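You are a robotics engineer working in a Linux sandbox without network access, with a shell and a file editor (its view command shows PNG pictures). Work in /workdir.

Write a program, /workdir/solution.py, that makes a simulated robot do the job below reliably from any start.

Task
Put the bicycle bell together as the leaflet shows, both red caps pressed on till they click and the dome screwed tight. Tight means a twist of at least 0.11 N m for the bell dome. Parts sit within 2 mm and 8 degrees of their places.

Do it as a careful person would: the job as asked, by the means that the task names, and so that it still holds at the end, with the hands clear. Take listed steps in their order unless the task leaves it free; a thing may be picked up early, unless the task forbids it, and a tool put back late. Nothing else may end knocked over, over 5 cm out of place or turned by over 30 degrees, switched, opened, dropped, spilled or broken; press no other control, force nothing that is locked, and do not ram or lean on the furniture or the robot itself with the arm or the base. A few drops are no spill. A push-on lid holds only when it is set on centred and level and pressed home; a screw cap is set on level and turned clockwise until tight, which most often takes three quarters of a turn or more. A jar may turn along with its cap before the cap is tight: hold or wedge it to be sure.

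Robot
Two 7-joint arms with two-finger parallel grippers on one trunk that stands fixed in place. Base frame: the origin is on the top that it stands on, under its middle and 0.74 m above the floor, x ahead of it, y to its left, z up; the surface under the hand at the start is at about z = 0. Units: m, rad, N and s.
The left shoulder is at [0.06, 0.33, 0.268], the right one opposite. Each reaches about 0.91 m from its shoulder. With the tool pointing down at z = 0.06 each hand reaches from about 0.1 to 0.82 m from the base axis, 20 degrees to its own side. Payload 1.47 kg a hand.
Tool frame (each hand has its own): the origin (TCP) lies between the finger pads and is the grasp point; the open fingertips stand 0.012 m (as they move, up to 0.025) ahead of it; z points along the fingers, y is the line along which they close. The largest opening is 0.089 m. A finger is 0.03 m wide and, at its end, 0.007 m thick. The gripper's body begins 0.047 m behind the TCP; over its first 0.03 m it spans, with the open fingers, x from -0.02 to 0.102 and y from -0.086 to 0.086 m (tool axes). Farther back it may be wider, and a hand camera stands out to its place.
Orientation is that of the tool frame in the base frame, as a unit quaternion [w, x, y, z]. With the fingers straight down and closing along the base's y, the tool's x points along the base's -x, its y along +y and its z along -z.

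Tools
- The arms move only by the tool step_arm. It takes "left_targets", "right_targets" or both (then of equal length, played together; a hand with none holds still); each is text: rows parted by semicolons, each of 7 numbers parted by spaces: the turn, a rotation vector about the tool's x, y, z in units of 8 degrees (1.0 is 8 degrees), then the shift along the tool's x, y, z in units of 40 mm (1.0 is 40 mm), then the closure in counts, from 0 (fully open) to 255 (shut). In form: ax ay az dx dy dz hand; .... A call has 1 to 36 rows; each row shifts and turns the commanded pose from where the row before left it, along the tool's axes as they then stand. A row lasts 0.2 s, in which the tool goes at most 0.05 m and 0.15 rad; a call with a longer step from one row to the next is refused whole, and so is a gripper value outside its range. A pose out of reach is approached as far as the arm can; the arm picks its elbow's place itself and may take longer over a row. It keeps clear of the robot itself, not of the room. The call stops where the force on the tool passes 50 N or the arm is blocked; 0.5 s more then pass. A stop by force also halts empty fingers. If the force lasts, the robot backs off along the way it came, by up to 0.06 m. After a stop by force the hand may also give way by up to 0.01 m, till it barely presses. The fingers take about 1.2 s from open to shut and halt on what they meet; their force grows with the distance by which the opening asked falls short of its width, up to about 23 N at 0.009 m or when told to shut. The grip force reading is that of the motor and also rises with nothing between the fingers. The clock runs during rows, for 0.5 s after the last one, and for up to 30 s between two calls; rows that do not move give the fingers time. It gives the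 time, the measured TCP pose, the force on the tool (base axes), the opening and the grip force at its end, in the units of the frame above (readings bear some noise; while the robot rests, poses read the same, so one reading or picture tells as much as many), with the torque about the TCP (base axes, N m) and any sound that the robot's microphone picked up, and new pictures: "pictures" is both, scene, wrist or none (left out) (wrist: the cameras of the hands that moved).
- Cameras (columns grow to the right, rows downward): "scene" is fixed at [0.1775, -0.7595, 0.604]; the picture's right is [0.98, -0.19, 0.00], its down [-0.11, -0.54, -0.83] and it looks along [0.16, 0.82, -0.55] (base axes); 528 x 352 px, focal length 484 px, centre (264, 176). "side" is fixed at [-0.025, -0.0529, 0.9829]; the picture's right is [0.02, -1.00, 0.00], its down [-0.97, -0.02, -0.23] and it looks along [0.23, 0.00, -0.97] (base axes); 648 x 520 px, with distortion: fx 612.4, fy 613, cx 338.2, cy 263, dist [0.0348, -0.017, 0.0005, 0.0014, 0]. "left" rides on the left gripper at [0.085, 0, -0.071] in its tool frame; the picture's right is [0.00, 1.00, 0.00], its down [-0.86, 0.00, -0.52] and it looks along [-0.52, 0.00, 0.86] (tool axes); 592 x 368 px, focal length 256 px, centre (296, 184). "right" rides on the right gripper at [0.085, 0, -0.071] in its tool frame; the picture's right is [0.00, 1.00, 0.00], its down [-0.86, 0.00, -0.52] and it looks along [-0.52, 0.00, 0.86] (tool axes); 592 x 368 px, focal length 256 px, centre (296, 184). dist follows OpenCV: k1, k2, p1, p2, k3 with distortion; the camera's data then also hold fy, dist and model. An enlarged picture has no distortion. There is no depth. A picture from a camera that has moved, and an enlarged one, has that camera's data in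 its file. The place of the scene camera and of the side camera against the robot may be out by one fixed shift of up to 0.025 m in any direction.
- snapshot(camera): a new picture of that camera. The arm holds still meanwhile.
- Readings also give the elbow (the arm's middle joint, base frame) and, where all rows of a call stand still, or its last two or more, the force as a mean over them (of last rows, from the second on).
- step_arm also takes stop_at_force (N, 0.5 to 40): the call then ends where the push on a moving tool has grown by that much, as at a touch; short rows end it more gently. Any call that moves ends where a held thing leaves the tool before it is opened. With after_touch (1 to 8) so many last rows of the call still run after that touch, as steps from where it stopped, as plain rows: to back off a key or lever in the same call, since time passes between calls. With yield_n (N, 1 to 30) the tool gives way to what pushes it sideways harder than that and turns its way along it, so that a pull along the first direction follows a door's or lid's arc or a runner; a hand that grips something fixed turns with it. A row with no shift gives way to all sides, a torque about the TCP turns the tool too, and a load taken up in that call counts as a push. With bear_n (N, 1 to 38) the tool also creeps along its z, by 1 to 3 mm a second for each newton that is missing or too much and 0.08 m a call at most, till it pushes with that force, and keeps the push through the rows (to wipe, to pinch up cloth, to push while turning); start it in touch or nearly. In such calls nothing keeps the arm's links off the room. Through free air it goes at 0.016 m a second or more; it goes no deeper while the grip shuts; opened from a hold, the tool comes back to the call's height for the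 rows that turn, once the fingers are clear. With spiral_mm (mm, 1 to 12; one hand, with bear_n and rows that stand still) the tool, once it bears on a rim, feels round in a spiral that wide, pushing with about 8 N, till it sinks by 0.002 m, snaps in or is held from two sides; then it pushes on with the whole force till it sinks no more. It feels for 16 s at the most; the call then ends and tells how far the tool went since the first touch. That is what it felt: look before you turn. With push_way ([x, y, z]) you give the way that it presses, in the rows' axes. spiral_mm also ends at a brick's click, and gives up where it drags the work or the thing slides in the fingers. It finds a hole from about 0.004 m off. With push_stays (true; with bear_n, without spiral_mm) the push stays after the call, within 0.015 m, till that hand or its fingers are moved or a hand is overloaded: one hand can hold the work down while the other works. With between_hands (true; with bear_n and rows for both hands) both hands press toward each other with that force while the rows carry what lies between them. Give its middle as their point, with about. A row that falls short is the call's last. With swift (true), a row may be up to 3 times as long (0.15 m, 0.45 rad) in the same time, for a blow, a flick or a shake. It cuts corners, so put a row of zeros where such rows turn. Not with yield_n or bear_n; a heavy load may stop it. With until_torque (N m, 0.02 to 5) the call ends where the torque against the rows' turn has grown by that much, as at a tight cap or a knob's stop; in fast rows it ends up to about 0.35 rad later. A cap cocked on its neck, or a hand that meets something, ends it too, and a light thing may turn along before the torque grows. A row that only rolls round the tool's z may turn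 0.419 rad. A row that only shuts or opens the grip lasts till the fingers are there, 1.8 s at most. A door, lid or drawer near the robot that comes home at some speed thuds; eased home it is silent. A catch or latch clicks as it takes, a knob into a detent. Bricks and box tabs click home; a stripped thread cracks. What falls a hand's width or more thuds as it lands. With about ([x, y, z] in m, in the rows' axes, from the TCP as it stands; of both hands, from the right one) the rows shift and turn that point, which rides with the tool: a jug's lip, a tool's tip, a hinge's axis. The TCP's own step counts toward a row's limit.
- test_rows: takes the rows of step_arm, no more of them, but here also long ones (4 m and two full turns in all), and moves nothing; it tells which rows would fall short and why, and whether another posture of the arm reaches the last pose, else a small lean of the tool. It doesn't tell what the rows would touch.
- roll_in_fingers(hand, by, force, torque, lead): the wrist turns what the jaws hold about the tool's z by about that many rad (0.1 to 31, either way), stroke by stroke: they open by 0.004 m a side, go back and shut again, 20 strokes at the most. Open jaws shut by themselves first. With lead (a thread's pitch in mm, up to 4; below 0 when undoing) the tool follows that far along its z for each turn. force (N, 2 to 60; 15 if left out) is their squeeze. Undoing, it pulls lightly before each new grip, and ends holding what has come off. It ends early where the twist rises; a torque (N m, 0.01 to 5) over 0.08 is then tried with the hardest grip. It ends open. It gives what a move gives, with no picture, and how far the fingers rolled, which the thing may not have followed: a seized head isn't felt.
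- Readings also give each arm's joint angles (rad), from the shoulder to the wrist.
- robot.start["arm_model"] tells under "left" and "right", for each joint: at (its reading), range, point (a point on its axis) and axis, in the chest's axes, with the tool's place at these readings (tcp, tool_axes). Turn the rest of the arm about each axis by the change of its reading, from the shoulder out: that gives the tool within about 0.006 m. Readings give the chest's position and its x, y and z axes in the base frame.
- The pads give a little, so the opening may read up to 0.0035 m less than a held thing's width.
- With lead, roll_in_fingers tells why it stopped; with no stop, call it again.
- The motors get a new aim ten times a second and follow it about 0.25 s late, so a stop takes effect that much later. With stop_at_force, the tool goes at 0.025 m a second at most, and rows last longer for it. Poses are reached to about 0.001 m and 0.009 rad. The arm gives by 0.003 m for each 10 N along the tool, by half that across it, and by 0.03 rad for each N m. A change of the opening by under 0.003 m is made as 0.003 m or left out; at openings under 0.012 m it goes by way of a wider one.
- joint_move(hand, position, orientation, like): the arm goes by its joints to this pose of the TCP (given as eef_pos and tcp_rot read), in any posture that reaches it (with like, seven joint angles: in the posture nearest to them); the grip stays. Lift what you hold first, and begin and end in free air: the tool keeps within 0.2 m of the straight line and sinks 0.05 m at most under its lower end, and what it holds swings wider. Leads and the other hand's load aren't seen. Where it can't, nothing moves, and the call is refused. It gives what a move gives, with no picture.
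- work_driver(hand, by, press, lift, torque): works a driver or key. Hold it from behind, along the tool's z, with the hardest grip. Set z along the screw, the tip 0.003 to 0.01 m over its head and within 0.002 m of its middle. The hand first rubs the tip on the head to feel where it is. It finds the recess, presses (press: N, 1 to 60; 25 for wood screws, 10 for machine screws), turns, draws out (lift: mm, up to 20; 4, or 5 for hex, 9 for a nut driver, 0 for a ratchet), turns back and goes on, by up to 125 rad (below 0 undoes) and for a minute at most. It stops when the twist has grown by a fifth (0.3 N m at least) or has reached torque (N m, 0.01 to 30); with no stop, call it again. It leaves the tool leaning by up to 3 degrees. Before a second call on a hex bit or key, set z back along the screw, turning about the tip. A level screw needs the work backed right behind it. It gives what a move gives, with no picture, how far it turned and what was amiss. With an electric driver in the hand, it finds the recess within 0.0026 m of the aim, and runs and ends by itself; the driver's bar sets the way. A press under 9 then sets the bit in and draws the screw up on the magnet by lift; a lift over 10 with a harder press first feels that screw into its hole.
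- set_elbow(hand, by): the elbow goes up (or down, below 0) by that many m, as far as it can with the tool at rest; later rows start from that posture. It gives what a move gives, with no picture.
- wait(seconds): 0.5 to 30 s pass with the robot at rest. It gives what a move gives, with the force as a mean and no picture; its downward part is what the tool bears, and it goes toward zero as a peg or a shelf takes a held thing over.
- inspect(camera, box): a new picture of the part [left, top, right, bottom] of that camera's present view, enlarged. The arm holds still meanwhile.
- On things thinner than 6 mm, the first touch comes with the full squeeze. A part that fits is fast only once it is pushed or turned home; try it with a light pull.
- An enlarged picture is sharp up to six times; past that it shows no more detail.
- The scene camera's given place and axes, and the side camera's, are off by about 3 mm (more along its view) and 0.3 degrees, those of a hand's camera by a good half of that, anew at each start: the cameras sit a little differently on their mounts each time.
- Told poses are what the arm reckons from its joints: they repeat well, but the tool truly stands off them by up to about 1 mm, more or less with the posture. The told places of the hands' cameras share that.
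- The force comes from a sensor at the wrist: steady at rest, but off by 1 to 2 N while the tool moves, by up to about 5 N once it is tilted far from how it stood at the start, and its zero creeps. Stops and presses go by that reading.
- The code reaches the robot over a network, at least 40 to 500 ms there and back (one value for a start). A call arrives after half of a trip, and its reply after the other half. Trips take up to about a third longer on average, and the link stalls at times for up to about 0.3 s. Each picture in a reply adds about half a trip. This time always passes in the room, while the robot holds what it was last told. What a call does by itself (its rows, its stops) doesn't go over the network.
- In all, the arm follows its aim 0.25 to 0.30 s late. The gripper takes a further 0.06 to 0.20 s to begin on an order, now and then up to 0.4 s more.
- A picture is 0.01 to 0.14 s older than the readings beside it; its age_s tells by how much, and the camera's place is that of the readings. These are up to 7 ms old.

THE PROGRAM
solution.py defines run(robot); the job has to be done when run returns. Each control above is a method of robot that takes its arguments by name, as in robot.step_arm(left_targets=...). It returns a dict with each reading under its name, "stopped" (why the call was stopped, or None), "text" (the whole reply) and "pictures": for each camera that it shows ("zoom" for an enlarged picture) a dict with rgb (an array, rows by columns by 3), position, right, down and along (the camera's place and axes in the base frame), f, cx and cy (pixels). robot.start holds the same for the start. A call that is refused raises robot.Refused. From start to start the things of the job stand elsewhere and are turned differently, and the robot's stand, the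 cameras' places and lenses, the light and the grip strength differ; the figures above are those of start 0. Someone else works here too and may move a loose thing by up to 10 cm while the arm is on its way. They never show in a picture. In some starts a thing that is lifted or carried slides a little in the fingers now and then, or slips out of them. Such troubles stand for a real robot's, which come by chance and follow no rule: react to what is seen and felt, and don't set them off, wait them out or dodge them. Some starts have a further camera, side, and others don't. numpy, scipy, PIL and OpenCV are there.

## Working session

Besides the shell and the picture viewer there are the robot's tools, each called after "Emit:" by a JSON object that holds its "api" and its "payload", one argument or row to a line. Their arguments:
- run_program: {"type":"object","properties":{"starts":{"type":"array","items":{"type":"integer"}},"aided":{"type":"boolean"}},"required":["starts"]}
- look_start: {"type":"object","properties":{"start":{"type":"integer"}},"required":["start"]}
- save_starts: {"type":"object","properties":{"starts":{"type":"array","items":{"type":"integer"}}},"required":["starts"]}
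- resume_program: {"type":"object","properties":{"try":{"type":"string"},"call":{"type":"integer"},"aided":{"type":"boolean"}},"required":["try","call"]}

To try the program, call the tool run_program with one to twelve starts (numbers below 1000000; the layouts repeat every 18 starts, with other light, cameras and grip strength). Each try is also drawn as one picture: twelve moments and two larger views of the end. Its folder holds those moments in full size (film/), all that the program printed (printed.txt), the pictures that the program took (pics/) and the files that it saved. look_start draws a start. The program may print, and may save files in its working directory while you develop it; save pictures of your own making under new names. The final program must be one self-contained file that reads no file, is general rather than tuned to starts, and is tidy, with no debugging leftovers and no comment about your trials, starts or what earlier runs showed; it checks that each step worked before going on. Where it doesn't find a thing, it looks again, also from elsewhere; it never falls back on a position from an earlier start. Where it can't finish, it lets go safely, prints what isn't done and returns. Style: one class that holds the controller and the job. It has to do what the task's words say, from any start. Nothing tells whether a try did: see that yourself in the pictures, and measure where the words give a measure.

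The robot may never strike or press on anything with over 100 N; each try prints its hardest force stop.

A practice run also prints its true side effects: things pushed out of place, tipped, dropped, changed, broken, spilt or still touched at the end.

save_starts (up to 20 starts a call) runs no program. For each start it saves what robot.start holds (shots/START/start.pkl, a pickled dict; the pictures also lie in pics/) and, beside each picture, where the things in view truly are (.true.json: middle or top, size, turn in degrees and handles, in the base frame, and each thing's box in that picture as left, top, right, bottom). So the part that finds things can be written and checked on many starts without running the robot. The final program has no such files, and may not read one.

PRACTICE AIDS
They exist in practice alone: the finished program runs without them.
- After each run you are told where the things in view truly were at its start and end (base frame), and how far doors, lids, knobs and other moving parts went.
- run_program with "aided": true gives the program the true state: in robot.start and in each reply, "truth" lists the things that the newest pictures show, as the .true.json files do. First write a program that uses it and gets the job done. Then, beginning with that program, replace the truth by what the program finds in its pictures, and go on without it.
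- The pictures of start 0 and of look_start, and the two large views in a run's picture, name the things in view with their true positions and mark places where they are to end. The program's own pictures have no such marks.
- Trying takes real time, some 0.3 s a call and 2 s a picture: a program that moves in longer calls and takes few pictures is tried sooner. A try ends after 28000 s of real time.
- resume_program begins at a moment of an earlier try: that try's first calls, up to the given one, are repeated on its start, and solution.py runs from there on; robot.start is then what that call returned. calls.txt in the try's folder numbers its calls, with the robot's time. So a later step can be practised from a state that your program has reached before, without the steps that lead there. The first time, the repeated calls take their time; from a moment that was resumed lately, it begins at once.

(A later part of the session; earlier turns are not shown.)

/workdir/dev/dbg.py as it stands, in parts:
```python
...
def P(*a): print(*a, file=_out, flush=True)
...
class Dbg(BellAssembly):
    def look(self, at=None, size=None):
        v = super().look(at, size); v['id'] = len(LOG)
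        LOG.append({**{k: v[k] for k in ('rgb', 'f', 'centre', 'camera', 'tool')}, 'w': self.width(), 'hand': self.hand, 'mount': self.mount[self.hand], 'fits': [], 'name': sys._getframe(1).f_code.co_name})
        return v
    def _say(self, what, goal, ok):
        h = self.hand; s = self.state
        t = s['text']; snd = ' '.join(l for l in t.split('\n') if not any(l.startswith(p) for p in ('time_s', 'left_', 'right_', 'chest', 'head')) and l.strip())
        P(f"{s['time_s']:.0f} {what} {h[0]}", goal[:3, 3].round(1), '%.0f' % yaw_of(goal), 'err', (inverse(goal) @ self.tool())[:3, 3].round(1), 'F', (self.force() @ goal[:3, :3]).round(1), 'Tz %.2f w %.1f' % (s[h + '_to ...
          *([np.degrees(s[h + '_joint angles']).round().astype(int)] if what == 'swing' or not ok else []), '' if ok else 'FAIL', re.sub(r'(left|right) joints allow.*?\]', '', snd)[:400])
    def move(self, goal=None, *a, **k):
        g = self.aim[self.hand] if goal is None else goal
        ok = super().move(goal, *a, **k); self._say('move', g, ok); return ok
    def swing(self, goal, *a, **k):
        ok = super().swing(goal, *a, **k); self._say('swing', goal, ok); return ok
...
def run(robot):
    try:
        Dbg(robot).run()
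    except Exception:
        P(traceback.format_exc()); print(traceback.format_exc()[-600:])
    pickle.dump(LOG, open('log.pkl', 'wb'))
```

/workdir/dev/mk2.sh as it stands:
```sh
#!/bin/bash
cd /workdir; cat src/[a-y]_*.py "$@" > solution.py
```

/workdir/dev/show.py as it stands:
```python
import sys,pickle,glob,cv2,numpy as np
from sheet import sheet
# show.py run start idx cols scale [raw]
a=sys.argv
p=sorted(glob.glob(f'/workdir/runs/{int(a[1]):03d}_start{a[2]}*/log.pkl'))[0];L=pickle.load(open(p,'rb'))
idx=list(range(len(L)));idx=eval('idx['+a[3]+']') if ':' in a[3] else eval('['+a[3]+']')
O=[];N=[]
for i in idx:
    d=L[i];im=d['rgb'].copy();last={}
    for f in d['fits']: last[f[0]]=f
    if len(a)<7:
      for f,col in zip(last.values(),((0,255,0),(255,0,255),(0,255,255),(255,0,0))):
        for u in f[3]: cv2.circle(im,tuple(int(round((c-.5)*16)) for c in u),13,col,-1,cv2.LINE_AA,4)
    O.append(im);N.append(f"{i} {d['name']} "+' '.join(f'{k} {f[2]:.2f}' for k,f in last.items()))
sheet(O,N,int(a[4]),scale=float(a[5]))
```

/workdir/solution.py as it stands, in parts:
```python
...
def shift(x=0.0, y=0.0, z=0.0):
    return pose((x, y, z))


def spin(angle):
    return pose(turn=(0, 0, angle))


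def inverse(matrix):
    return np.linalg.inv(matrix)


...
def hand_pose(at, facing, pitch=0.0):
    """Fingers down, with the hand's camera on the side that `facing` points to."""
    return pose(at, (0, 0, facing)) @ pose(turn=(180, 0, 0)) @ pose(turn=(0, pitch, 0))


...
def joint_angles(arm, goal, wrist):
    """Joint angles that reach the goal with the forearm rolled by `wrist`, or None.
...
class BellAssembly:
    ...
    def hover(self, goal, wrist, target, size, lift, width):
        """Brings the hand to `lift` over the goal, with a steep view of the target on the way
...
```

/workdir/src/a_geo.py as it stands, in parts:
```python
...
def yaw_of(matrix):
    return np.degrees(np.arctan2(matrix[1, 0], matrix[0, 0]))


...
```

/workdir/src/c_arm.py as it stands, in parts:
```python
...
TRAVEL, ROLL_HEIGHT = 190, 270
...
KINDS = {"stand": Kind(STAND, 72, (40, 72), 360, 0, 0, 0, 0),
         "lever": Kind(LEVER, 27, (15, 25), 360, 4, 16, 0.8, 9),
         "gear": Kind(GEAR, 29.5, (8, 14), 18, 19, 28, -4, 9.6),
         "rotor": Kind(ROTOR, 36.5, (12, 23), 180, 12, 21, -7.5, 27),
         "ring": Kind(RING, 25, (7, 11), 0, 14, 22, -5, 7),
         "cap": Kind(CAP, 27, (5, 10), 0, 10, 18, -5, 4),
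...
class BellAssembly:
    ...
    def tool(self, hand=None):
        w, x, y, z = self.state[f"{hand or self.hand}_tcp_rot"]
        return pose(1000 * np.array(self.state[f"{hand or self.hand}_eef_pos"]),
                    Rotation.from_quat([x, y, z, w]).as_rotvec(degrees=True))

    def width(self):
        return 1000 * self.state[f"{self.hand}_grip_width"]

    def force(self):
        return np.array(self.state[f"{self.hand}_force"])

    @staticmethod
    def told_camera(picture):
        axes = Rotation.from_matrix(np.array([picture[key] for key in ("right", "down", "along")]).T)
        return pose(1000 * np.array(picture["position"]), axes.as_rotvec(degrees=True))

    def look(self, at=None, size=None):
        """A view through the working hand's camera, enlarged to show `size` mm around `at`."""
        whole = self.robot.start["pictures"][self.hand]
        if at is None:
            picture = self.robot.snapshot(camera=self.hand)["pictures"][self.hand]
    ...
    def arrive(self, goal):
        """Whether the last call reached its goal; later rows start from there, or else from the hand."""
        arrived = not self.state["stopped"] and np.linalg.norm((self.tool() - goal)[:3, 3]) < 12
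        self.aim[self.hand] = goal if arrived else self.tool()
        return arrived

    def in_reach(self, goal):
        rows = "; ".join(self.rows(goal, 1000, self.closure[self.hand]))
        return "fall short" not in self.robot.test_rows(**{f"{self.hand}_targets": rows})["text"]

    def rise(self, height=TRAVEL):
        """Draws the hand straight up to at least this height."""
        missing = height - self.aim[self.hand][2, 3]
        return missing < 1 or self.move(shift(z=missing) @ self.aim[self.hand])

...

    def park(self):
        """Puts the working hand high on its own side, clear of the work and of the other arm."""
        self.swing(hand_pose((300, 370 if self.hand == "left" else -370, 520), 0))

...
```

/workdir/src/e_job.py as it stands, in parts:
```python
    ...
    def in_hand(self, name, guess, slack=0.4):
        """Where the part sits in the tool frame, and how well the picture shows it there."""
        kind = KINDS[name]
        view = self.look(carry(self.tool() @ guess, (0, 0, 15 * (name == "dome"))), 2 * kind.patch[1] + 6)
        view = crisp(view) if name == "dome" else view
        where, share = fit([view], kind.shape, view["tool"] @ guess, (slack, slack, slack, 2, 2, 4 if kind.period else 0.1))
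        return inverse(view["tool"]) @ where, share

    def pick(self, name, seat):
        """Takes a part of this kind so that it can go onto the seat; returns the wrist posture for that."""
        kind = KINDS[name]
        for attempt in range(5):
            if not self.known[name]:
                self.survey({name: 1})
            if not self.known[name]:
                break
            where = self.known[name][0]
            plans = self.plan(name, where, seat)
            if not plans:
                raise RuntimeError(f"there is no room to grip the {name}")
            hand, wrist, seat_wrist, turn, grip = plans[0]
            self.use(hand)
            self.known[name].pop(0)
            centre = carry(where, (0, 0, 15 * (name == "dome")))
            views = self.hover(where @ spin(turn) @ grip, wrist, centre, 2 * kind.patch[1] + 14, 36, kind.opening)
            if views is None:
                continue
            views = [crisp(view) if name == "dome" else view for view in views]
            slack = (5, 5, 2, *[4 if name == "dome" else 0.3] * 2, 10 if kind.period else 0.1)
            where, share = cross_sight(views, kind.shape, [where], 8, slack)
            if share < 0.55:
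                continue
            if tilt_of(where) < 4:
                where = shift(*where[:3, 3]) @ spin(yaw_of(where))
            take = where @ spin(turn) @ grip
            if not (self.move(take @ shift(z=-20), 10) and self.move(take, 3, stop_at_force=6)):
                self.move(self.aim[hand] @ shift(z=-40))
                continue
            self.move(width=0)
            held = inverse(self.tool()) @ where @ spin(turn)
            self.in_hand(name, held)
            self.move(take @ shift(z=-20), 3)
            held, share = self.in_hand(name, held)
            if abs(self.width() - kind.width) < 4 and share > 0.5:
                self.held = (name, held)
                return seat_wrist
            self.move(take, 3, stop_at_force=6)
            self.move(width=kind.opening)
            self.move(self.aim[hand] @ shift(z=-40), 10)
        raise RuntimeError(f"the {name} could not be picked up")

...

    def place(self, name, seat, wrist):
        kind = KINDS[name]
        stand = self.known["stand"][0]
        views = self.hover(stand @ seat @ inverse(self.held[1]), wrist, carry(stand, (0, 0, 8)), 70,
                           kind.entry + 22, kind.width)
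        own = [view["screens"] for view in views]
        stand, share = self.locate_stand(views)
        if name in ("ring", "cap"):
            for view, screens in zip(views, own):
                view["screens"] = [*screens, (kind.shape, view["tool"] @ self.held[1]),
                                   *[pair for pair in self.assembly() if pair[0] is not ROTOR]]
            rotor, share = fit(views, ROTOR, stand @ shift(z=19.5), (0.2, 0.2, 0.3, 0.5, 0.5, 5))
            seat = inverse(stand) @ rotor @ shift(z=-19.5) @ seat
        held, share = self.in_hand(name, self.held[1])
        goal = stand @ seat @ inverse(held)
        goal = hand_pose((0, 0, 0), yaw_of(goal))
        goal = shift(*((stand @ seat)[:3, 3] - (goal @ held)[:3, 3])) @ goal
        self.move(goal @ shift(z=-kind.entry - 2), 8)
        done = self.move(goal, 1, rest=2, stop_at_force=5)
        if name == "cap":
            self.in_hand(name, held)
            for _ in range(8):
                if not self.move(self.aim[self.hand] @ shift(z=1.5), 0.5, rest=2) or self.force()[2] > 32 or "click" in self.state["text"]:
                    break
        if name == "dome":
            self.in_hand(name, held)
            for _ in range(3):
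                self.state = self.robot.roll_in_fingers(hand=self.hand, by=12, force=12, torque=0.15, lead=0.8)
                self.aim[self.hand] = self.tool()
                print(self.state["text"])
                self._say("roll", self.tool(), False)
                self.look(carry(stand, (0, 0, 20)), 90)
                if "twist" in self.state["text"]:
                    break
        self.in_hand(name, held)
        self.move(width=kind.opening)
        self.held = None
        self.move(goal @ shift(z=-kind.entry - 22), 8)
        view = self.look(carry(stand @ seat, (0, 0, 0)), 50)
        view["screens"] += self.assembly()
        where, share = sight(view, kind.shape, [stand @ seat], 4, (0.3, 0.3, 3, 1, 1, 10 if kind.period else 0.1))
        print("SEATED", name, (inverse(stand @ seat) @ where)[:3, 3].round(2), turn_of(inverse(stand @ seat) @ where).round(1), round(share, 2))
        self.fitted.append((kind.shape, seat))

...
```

```bash
cd /workdir; cut -c1-300 runs/016_start0/trace.txt; cd dev; python3 show.py 16 0 : 3 0.8
```

```text
1 move l [386.1  67.1 400. ] 180 err [-0.1  0.1  0.3] F [-0.2 -0.3  0.1] Tz 0.00 w 88.9  
5 swing l [300. 370. 520.] 0 err [ 0.2 -0.3 -0.6] F [ 0.2  0.4 -0.3] Tz 0.00 w 88.9 [ -9 -31   0  94   0 116  -9]  
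6 move r [ 352.5 -300.   400. ] -180 err [ 0.4 -0.3 -0.1] F [-0.3  0.5 -0. ] Tz 0.00 w 88.9  
10 swing r [ 300. -370.  520.] 0 err [ 0.5 -0.1 -0.1] F [ 0.  -0.2 -0.2] Tz -0.01 w 88.9 [ -9 -31   0  95   0 116  -9]  
[[-175.  175.]
 [-116.  118.]
 [-175.  175.]
 [  -3.  181.]
 [-175.  175.]
 [ -95.  178.]
 [-175.  175.]]
ok [ 300. -231.  300.] 180 [ -65.  -38.   54.  122. -150.  -84.  -21.] [ -64.  -37.   54.  122. -151.  -83.  -20.] [0.0311, -0.175, 0.5201]
17 move r [ 258. -231.  270.] 180 err [0.  0.  0.2] F [ 0.   0.  -0.4] Tz 0.00 w 88.9  
[ -55.  -43.   47.  133. -149.  -81.  -22.] [-0.0103, -0.1642, 0.5049] mine [ -53.67  -42.45   46.89  133.23 -150.    -80.24  -21.01]
ok [ 258. -231.  280.] 180 [ -55.  -43.   47.  133. -149.  -81.  -22.] [ -53.  -42.   46.  132. -151.  -81.  -20.] [-0.0112, -0.1711, 0.5099]
ok [ 258. -231.  270.] 180 [ -54.  -42.   47.  133. -150.  -80.  -21.] [ -52.  -41.   46.  133. -151.  -79.  -19.] [-0.0121, -0.177, 0.5131]
22 move r [ 258. -231.  230.] 180 err [0.1 0.  0.1] F [ 0.1 -0.1 -0.3] Tz 0.00 w 88.9  
[ -37.  -31.   44.  137. -157.  -68.   -7.] [-0.012, -0.2289, 0.5389] mine [ -49.99  -39.06   49.07  138.31 -150.    -72.22  -18.14]
ok [ 258. -231.  240.] 180 [ -37.  -31.   44.  137. -157.  -68.   -7.] [ -37.  -32.   43.  136. -158.  -70.   -7.] [-0.015, -0.2289, 0.538]
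REF [ 258. -231.  230.] 180 [ -50.  -39.   49.  138. -150.  -72.  -18.] it found no way there; nothing moved
26 move r [ 258. -231.  190.] 180 err [-0.2  0.1  0.3] F [-0.1 -0.2 -0.7] Tz 0.00 w 88.9  
[ -26.  -23.   40.  141. -163.  -58.    2.] [0.0049, -0.2649, 0.5529] mine [ -47.68  -34.7    51.95  142.67 -150.    -63.82  -15.55]
ok [ 258. -231.  200.] 180 [ -26.  -23.   40.  141. -163.  -58.    2.] [ -26.  -24.   39.  140. -163.  -60.    2.] [-0.0, -0.2639, 0.552]
REF [ 258. -231.  190.] 180 [ -48.  -35.   52.  143. -150.  -64.  -16.] it found no way there; nothing moved
30 move r [ 258. -231.  145.] 180 err [-0.1  0.3  0.3] F [ 0.1 -0.1 -0. ] Tz 0.00 w 88.9  
[ -28.  -18.   45.  145. -163.  -49.    5.] [0.0281, -0.2718, 0.5581] mine [ -47.93  -28.78   57.11  146.59 -150.    -53.99  -13.09]
ok [ 258. -231.  155.] 180 [ -28.  -18.   45.  145. -163.  -49.    5.] [ -27.  -20.   43.  144. -163.  -52.    4.] [0.0211, -0.2691, 0.5569]
REF [ 258. -231.  145.] 180 [ -48.  -29.   57.  147. -150.  -54.  -13.] it found no way there; nothing moved
35 move r [ 202. -231.  145.] 180 err [-0.5 -0.3  0.5] F [-0.3  0.1 -0.1] Tz 0.00 w 88.9  
[   5.  -24.   22.  153. -169.  -50.   18.] [-0.016, -0.3179, 0.5549] mine [ -30.23  -36.84   44.    155.81 -150.    -56.4   -10.24]
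REF [ 202. -231.  155.] 180 [   5.  -24.   22.  153. -169.  -50.   18.] it found no way there; nothing moved
REF [ 202. -231.  145.] 180 [ -30.  -37.   44.  156. -150.  -56.  -10.] it found no way there; nothing moved
38 move r [ 202. -231.  100.] 180 err [-0.3  0.   0.7] F [ 0.2  0.2 -0.4] Tz 0.00 w 88.9  
[   4.  -17.   25.  157. -169.  -39.   19.] [0.0181, -0.311, 0.5619] mine [ -29.58  -28.05   48.32  158.94 -150.    -44.65   -7.14]
ok [ 202. -231.  110.] 180 [   4.  -17.   25.  157. -169.  -39.   19.] [   5.  -19.   24.  156. -169.  -42.   19.] [0.0072, -0.3128, 0.5601]
ok [ 202. -231.  100.] 180 [ -30.  -28.   48.  159. -150.  -45.   -7.] [ -29.  -28.   48.  159. -151.  -45.   -6.] [-0.0141, -0.244, 0.543]
49 move r [ 202. -231.  270.] 180 err [ 0.9 -0.3  0.2] F [ 0.1  0.3 -0.3] Tz 0.00 w 88.9  
[  15.  -31.   12.  138. -174.  -73.   23.] [-0.0469, -0.3482, 0.545] mine [ -47.56  -53.85   38.14  141.86 -150.    -85.87  -25.07]
ok [ 202. -231.  280.] 180 [  15.  -31.   12.  138. -174.  -73.   23.] [  13.  -32.   13.  136. -173.  -74.   22.] [-0.049, -0.3431, 0.545]
REF [ 202. -231.  270.] 180 [ -48.  -54.   38.  142. -150.  -86.  -25.] it found no way there; nothing moved
57 swing r [ 300. -370.  520.] 0 err [-0.1 -0.2  0.1] F [-0.1  0.3  0. ] Tz -0.01 w 88.9 [ -9 -31  -1  95   0 116  -9]  
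ok [ 330. -400.  450.] 0 None [ -8.   6.   1.  78. -10. 145. -13.] [0.142, -0.3411, 0.5541]
True
ok [ 330. -400.  450.] 50 None [ 24. -11.  -8. 100. -36. 130. -47.] [0.0591, -0.3382, 0.5659]
True
ok [ 330. -400.  450.] 90 None [ 35. -33.  -5. 122. -49. 115. -70.] [-0.033, -0.4011, 0.542]
True
```

View /workdir/v/a.png

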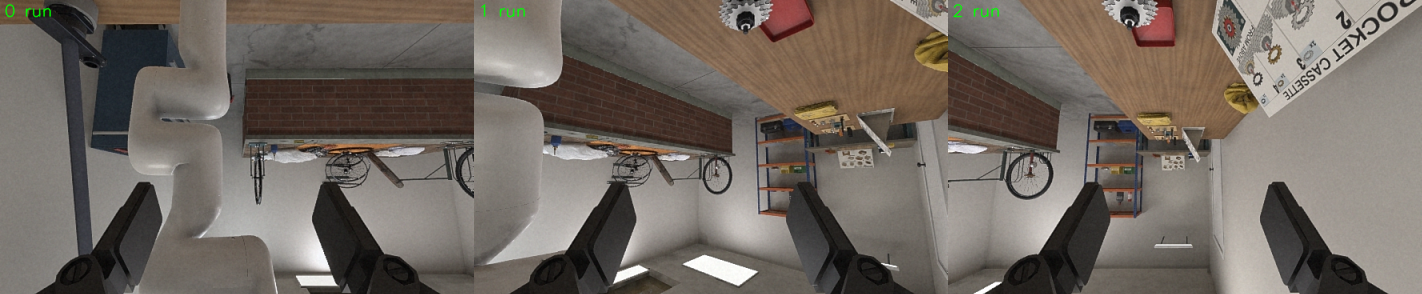

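```bash
cd /workdir; cat > dev/e7.py <<'E'

def run(robot):
    s=robot.start
    def step(deg,n=1):
        r=robot.step_arm(right_targets='; '.join([f'0 0 {deg/8} 0 0 0 255']*n+['0 0 0 0 0 0 255']*2))
        w,x,y,z=r['right_tcp_rot']
        extra=[l for l in r['text'].split('\n') if 'heard' in l or 'stopped' in l]
        P(round(yaw_of(np.array(Rotation.from_quat([x,y,z,w]).as_matrix())),1),r['right_torque'],r['right_force'],r['right_grip_width'],extra)
        return r
    step(0,8)
    for k in range(8): step(-1)
    P('tighten')
    for k in range(45):
        r=step(1 if k<20 else 3)
        if 'heard' in r['text'] or abs(r['right_torque'][2])>1.2: break
E
dev/mk2.sh dev/dbg.py dev/e7.py
```

```text
(no output)
```

Emit:
{"api": "resume_program", "payload": {
  "try": "014_start2",
  "call": 270
}}

```text
start 2: the program ran to its end; ended at 528 s after 54 calls; force stops 0; side effects: bell dome is still touched; picture: runs/017_start2/film.png
truly, at the start (base frame, m): thumb lever middle [0.232, 0.093, 0.027], turned -98.0 degrees; white gear middle [0.172, 0.104, 0.025], turned -98.0 degrees; yellow striker rotor middle [0.124, 0.111, 0.029], turned -98.0 degrees; brass striker ring middle [0.285, -0.182, 0.024], turned -87.0 degrees; brass striker ring middle [0.288, -0.234, 0.024], turned -87.0 degrees; red peg cap middle [0.239, -0.184, 0.024], turned -87.0 degrees; red peg cap middle [0.242, -0.236, 0.024], turned -87.0 degrees; bell dome middle [0.068, -0.106, 0.015], turned 142.0 degrees; bell leaflet middle [0.537, -0.085, 0.133], turned -81.0 degrees; rusty sprocket middle [0.293, -0.372, 0.026], turned -90.0 degrees; black sprocket middle [0.217, -0.336, 0.026], turned -90.0 degrees; red knurled ring middle [0.293, -0.452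, 0.026], turned -90.0 degrees; gold sprocket middle [0.217, -0.412, 0.026], turned -90.0 degrees; dome board middle [0.302, -0.207, 0.013], turned -87.0 degrees; gear board middle [0.184, 0.102, 0.014], turned -98.0 degrees; sprocket board middle [0.255, -0.412, 0.014], turned -90.0 degrees
truly, at the end (base frame, m): thumb lever middle [0.212, -0.064, 0.079], turned -91.0 degrees; white gear middle [0.235, -0.074, 0.077], turned -177.0 degrees; yellow striker rotor middle [0.235, -0.06, 0.084], turned -89.0 degrees; brass striker ring middle [0.234, -0.044, 0.087], turned -54.0 degrees; brass striker ring middle [0.236, -0.075, 0.087], turned -116.0 degrees; red peg cap middle [0.235, -0.044, 0.093], turned -82.0 degrees; bell dome middle [0.235, -0.06, 0.094], turned 22.0 degrees; dome board middle [0.302, -0.207, 0.013], turned -87.0 degrees; gear board middle [0.183, 0.102, 0.014], turned -98.0 degrees; black sprocket middle [0.217, -0.336, 0.026], turned -90.0 degrees; bell leaflet middle [0.537, -0.085, 0.133], turned -81.0 degrees; rusty sprocket middle [0.293, -0.372, 0.026], turned -90.0 degrees; gold sprocket middle [0.217, -0.412, 0.026], turned -90.0 degrees; sprocket board middle [0.255, -0.412, 0.014], turned -90.0 degrees; red knurled ring middle [0.293, -0.452, 0.026], turned -90.0 degrees; new silver sprocket middle [0.217, -0.488, 0.026], turned -90.0 degrees
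```

```bash
cd /workdir; ls runs | tail -2; cat runs/017*/trace.txt
```

```text
016_start0
017_start2
-113.1 [-0.02, 0.04, -0.02] [0.1, 0.1, 0.1] 0.0562 []
-112.3 [0.0, -0.01, -0.17] [-0.4, 0.1, -0.3] 0.0562 []
-111.1 [0.0, 0.02, -0.14] [-0.1, 0.1, -0.1] 0.0562 []
-110.4 [-0.05, -0.01, -0.15] [-0.2, 0.4, -0.1] 0.0562 []
-109.1 [-0.02, 0.02, -0.15] [0.0, 0.0, 0.0] 0.0562 []
-108.4 [-0.04, 0.01, -0.14] [-0.2, 0.2, -0.1] 0.0562 []
-107.1 [0.0, 0.03, -0.14] [0.0, 0.0, 0.1] 0.0562 []
-106.3 [-0.01, -0.02, -0.12] [-0.4, -0.1, 0.0] 0.0562 []
-105.2 [-0.04, 0.0, -0.12] [-0.4, 0.3, -0.3] 0.0562 []
tighten
-105.7 [-0.04, 0.02, 0.12] [0.2, 0.2, -0.1] 0.0562 []
-106.8 [-0.03, 0.01, 0.12] [0.3, -0.1, -0.3] 0.0562 []
-107.6 [-0.01, -0.02, 0.13] [0.0, -0.1, -0.2] 0.0562 []
-109.0 [0.0, 0.07, 0.13] [0.5, 0.2, -0.3] 0.0562 []
-109.6 [-0.01, -0.03, 0.14] [-0.1, 0.1, -0.2] 0.0562 []
-110.6 [-0.02, 0.03, 0.15] [0.2, 0.1, -0.2] 0.0562 []
-111.8 [0.0, 0.0, 0.16] [0.1, -0.1, -0.2] 0.0562 []
-112.8 [-0.02, -0.01, 0.14] [-0.1, -0.5, -0.3] 0.0562 []
-113.6 [-0.01, 0.03, 0.15] [0.2, -0.2, -0.2] 0.0562 []
-114.7 [-0.06, -0.02, 0.15] [-0.4, -0.2, 0.0] 0.0558 []
-115.5 [-0.02, 0.02, 0.17] [-0.2, -0.2, 0.0] 0.0558 []
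-116.7 [0.01, 0.01, 0.15] [-0.1, 0.2, -0.2] 0.0558 []
-117.4 [0.0, -0.01, 0.19] [-0.1, 0.1, -0.4] 0.0558 []
-118.8 [-0.03, -0.01, 0.14] [0.0, -0.1, -0.3] 0.0558 []
-119.5 [-0.05, 0.0, 0.17] [0.3, 0.1, 0.0] 0.0558 []
-120.7 [0.01, 0.03, 0.18] [0.6, -0.1, 0.0] 0.0558 []
-121.4 [0.0, -0.01, 0.17] [0.3, 0.0, 0.0] 0.0558 []
-122.6 [-0.04, 0.0, 0.19] [0.2, 0.4, -0.1] 0.0558 []
-123.3 [-0.05, 0.03, 0.29] [0.2, -0.2, -0.2] 0.0558 []
-124.0 [-0.03, 0.03, 0.36] [0.4, 0.0, -0.2] 0.0558 []
-126.9 [0.02, 0.0, 0.64] [1.2, 0.7, -0.2] 0.0558 []
-129.9 [0.0, -0.01, 0.57] [0.2, 0.0, 0.0] 0.0562 []
-133.3 [-0.05, -0.01, 0.39] [0.4, -0.8, 0.0] 0.0566 []
-136.4 [-0.08, -0.01, 0.39] [-0.8, -0.4, -0.1] 0.0566 []
-139.3 [0.02, -0.01, 0.29] [1.0, 0.3, 0.0] 0.0566 []
-142.4 [-0.07, -0.01, 0.18] [-0.5, -0.1, 0.1] 0.0562 []
-145.6 [0.02, -0.02, 0.15] [0.2, -0.2, 0.4] 0.0558 []
-148.0 [0.0, 0.0, 0.55] [0.6, 0.0, 0.1] 0.0558 []
-150.8 [-0.03, -0.02, 0.66] [1.0, -0.4, 0.1] 0.0562 []
-153.8 [-0.04, -0.03, 0.52] [0.6, -0.3, -0.3] 0.0566 []
-157.0 [-0.05, 0.02, 0.46] [0.6, -0.2, -0.2] 0.0566 []
-160.3 [0.03, 0.02, 0.34] [1.6, 0.1, -0.3] 0.0566 []
-163.6 [-0.04, 0.03, 0.25] [-0.2, 0.4, 0.3] 0.0566 []
-166.7 [-0.06, 0.05, 0.13] [-0.1, -0.2, 0.7] 0.0562 []
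-169.1 [-0.03, 0.07, 0.39] [0.3, 0.0, 0.5] 0.0558 []
-171.6 [0.05, -0.02, 0.65] [1.6, -0.6, 0.1] 0.0558 []
-175.2 [0.05, 0.02, 0.51] [0.6, -0.6, 0.0] 0.0562 []
-177.9 [0.04, 0.0, 0.45] [1.7, -0.4, -0.1] 0.0566 []
178.7 [0.02, 0.0, 0.4] [1.3, -0.8, 0.0] 0.0566 []
175.5 [-0.06, -0.01, 0.28] [2.3, -0.9, -0.1] 0.0566 []
172.4 [-0.04, 0.04, 0.16] [0.5, 0.0, 0.2] 0.0562 []
169.6 [-0.03, 0.03, 0.18] [0.0, -0.4, 0.3] 0.0558 []
167.1 [-0.08, 0.03, 0.52] [0.4, 0.2, 0.3] 0.0558 []
164.3 [0.03, -0.03, 0.65] [0.8, -1.1, -0.3] 0.0562 []
161.0 [0.14, -0.01, 0.47] [-0.4, -0.1, 0.0] 0.0566 []
```

```bash
cd /workdir; python3 - <<'E'
p='src/c_arm.py';s=open(p).read()
i=s.index('    def swing(');j=s.index('    def park(')
s=s[:i]+'''    def joint_move(self, goal, wrist):
        """Goes by the joints to a pose in free air; tells whether the arm took the order."""
        angles = joint_angles(self.arms[self.hand], goal, wrist)
        if angles is None:
            return False
        x, y, z, w = Rotation.from_matrix(goal[:3, :3]).as_quat().tolist()
        try:
            self.state = self.robot.joint_move(hand=self.hand, position=(goal[:3, 3] / 1000).tolist(),
                                               orientation=[w, x, y, z], like=np.radians(angles).tolist())
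        except self.robot.Refused:
            return False
        self.wrist[self.hand] = wrist
        return self.arrive(goal)

    def swing(self, goal, wrist=0):
        """Carries the hand to a goal in free air, by way of a roomier pose if need be.
        The forearm rolls over only high up."""
        self.rise()
        if wrist == self.wrist[self.hand] and self.joint_move(goal, wrist):
            return True
        self.rise(ROLL_HEIGHT)
        for ahead, above in ((0, 0), (50, 20), (100, 30), (50, 60), (140, 80)):
            gate = shift(ahead, 0, above + max(0, ROLL_HEIGHT - goal[2, 3])) @ goal
            if self.joint_move(gate, wrist):
                return self.in_reach(goal) and self.move(goal)
        return False

'''+s[j:]
s=s.replace('''        self.held = None

    # ---''','''        self.held = None

    # ---''')
s=s.replace('''    @staticmethod
    def told_camera''','''    def heard(self, *sounds):
        return any(sound in row for row in self.state["text"].splitlines() if "heard" in row for sound in sounds)

    @staticmethod
    def told_camera''')
open(p,'w').write(s)

p='src/e_job.py';s=open(p).read()
i=s.index('        if name == "cap":\n            self.in_hand');j=s.index('        self.in_hand(name, held)\n        self.move(width=kind.opening)')
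s=s[:i]+'''        self.in_hand(name, held)
        if name == "cap":
            self.press_cap(shift(*((stand @ nominal)[:3, 3] - (stand @ seat)[:3, 3])) @ goal)
            seat = nominal
        if name == "dome":
            self.screw_dome()
            goal = shift(*goal[:3, 3]) @ hand_pose((0, 0, 0), yaw_of(self.tool()))
'''+s[j:]
s=s.replace('''        kind = KINDS[name]
        stand = self.known["stand"][0]
        views = self.hover(stand''','''        kind, nominal = KINDS[name], seat
        stand = self.known["stand"][0]
        views = self.hover(stand''')
s=s.replace('''    def place(self''','''    def press_cap(self, home):
        """Presses the held cap until it snaps, and ends with the hand at `home`, unloaded."""
        start, snapped = self.tool(), self.heard("snap", "click")
        for _ in range(16):
            push = self.force() @ start[:3, :3]
            if snapped or push[2] < -36:
                break
            drift = (inverse(start) @ self.tool())[1, 3]
            self.move(self.aim[self.hand] @ shift(0.15 * push[0], -0.7 * drift, 1.5), 0.75, rest=2)
            snapped = self.heard("snap", "click")
        self.move(home, 1.5, rest=2)
        return snapped

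    def screw_dome(self):
        """Turns the dome down its thread until it is tight."""
        for _ in range(5):
            self.state = self.robot.roll_in_fingers(hand=self.hand, by=10, force=12, torque=0.2, lead=0.8)
            self.aim[self.hand] = self.tool()
            self._say("roll", self.tool(), False)
            if "twist" in self.state["text"]:
                break
        self.move(width=0)
        self.move(self.aim[self.hand] @ spin(1), rest=2)
        for _ in range(15):
            if self.state[f"{self.hand}_torque"][2] > 0.21:
                return True
            self.move(self.aim[self.hand] @ spin(1.5), rest=2)
        return False

    def place(self''')
s=s.replace('print("SEATED"','P("SEATED"')
s=s.replace('''        for attempt in range(5):
            if not self.known[name]:''','''        hindered = 0
        for attempt in range(5):
            if not self.known[name]:''')
s=s.replace("= plans[0]","= plans[min(hindered, len(plans) - 1)]").replace('''            if views is None:
                continue''','''            if views is None:
                hindered += 1
                self.known[name].insert(0, where)
                continue''')
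s=s.replace('''            if share < 0.55:
                continue''','''            if share < 0.55:
                print("not there", name)
                continue''')
s=s.replace('''            self.move(take, 3, stop_at_force=6)
            self.move(width=kind.opening)''','''            print("not held", name, self.width(), share)
            self.look()
            self.move(take, 3, stop_at_force=6)
            self.move(width=kind.opening)''')
s=s.replace('''        held, share = self.in_hand(name, self.held[1])
''','''        held, share = self.in_hand(name, self.held[1], 1.5)
        if share < 0.5 or abs(self.width() - kind.width) > 3:
            self.look()
            raise RuntimeError(f"lost {name} {share} {self.width()}")
''')
open(p,'w').write(s)
p='dev/dbg.py';s=open(p).read()
s=s.replace("print(traceback.format_exc()[-600:])","print(traceback.format_exc().splitlines()[-1])")
open(p,'w').write(s)
E
dev/mk2.sh dev/dbg.py; python3 -c "import ast;ast.parse(open('/workdir/solution.py').read())"
```

```text
(no output)
```

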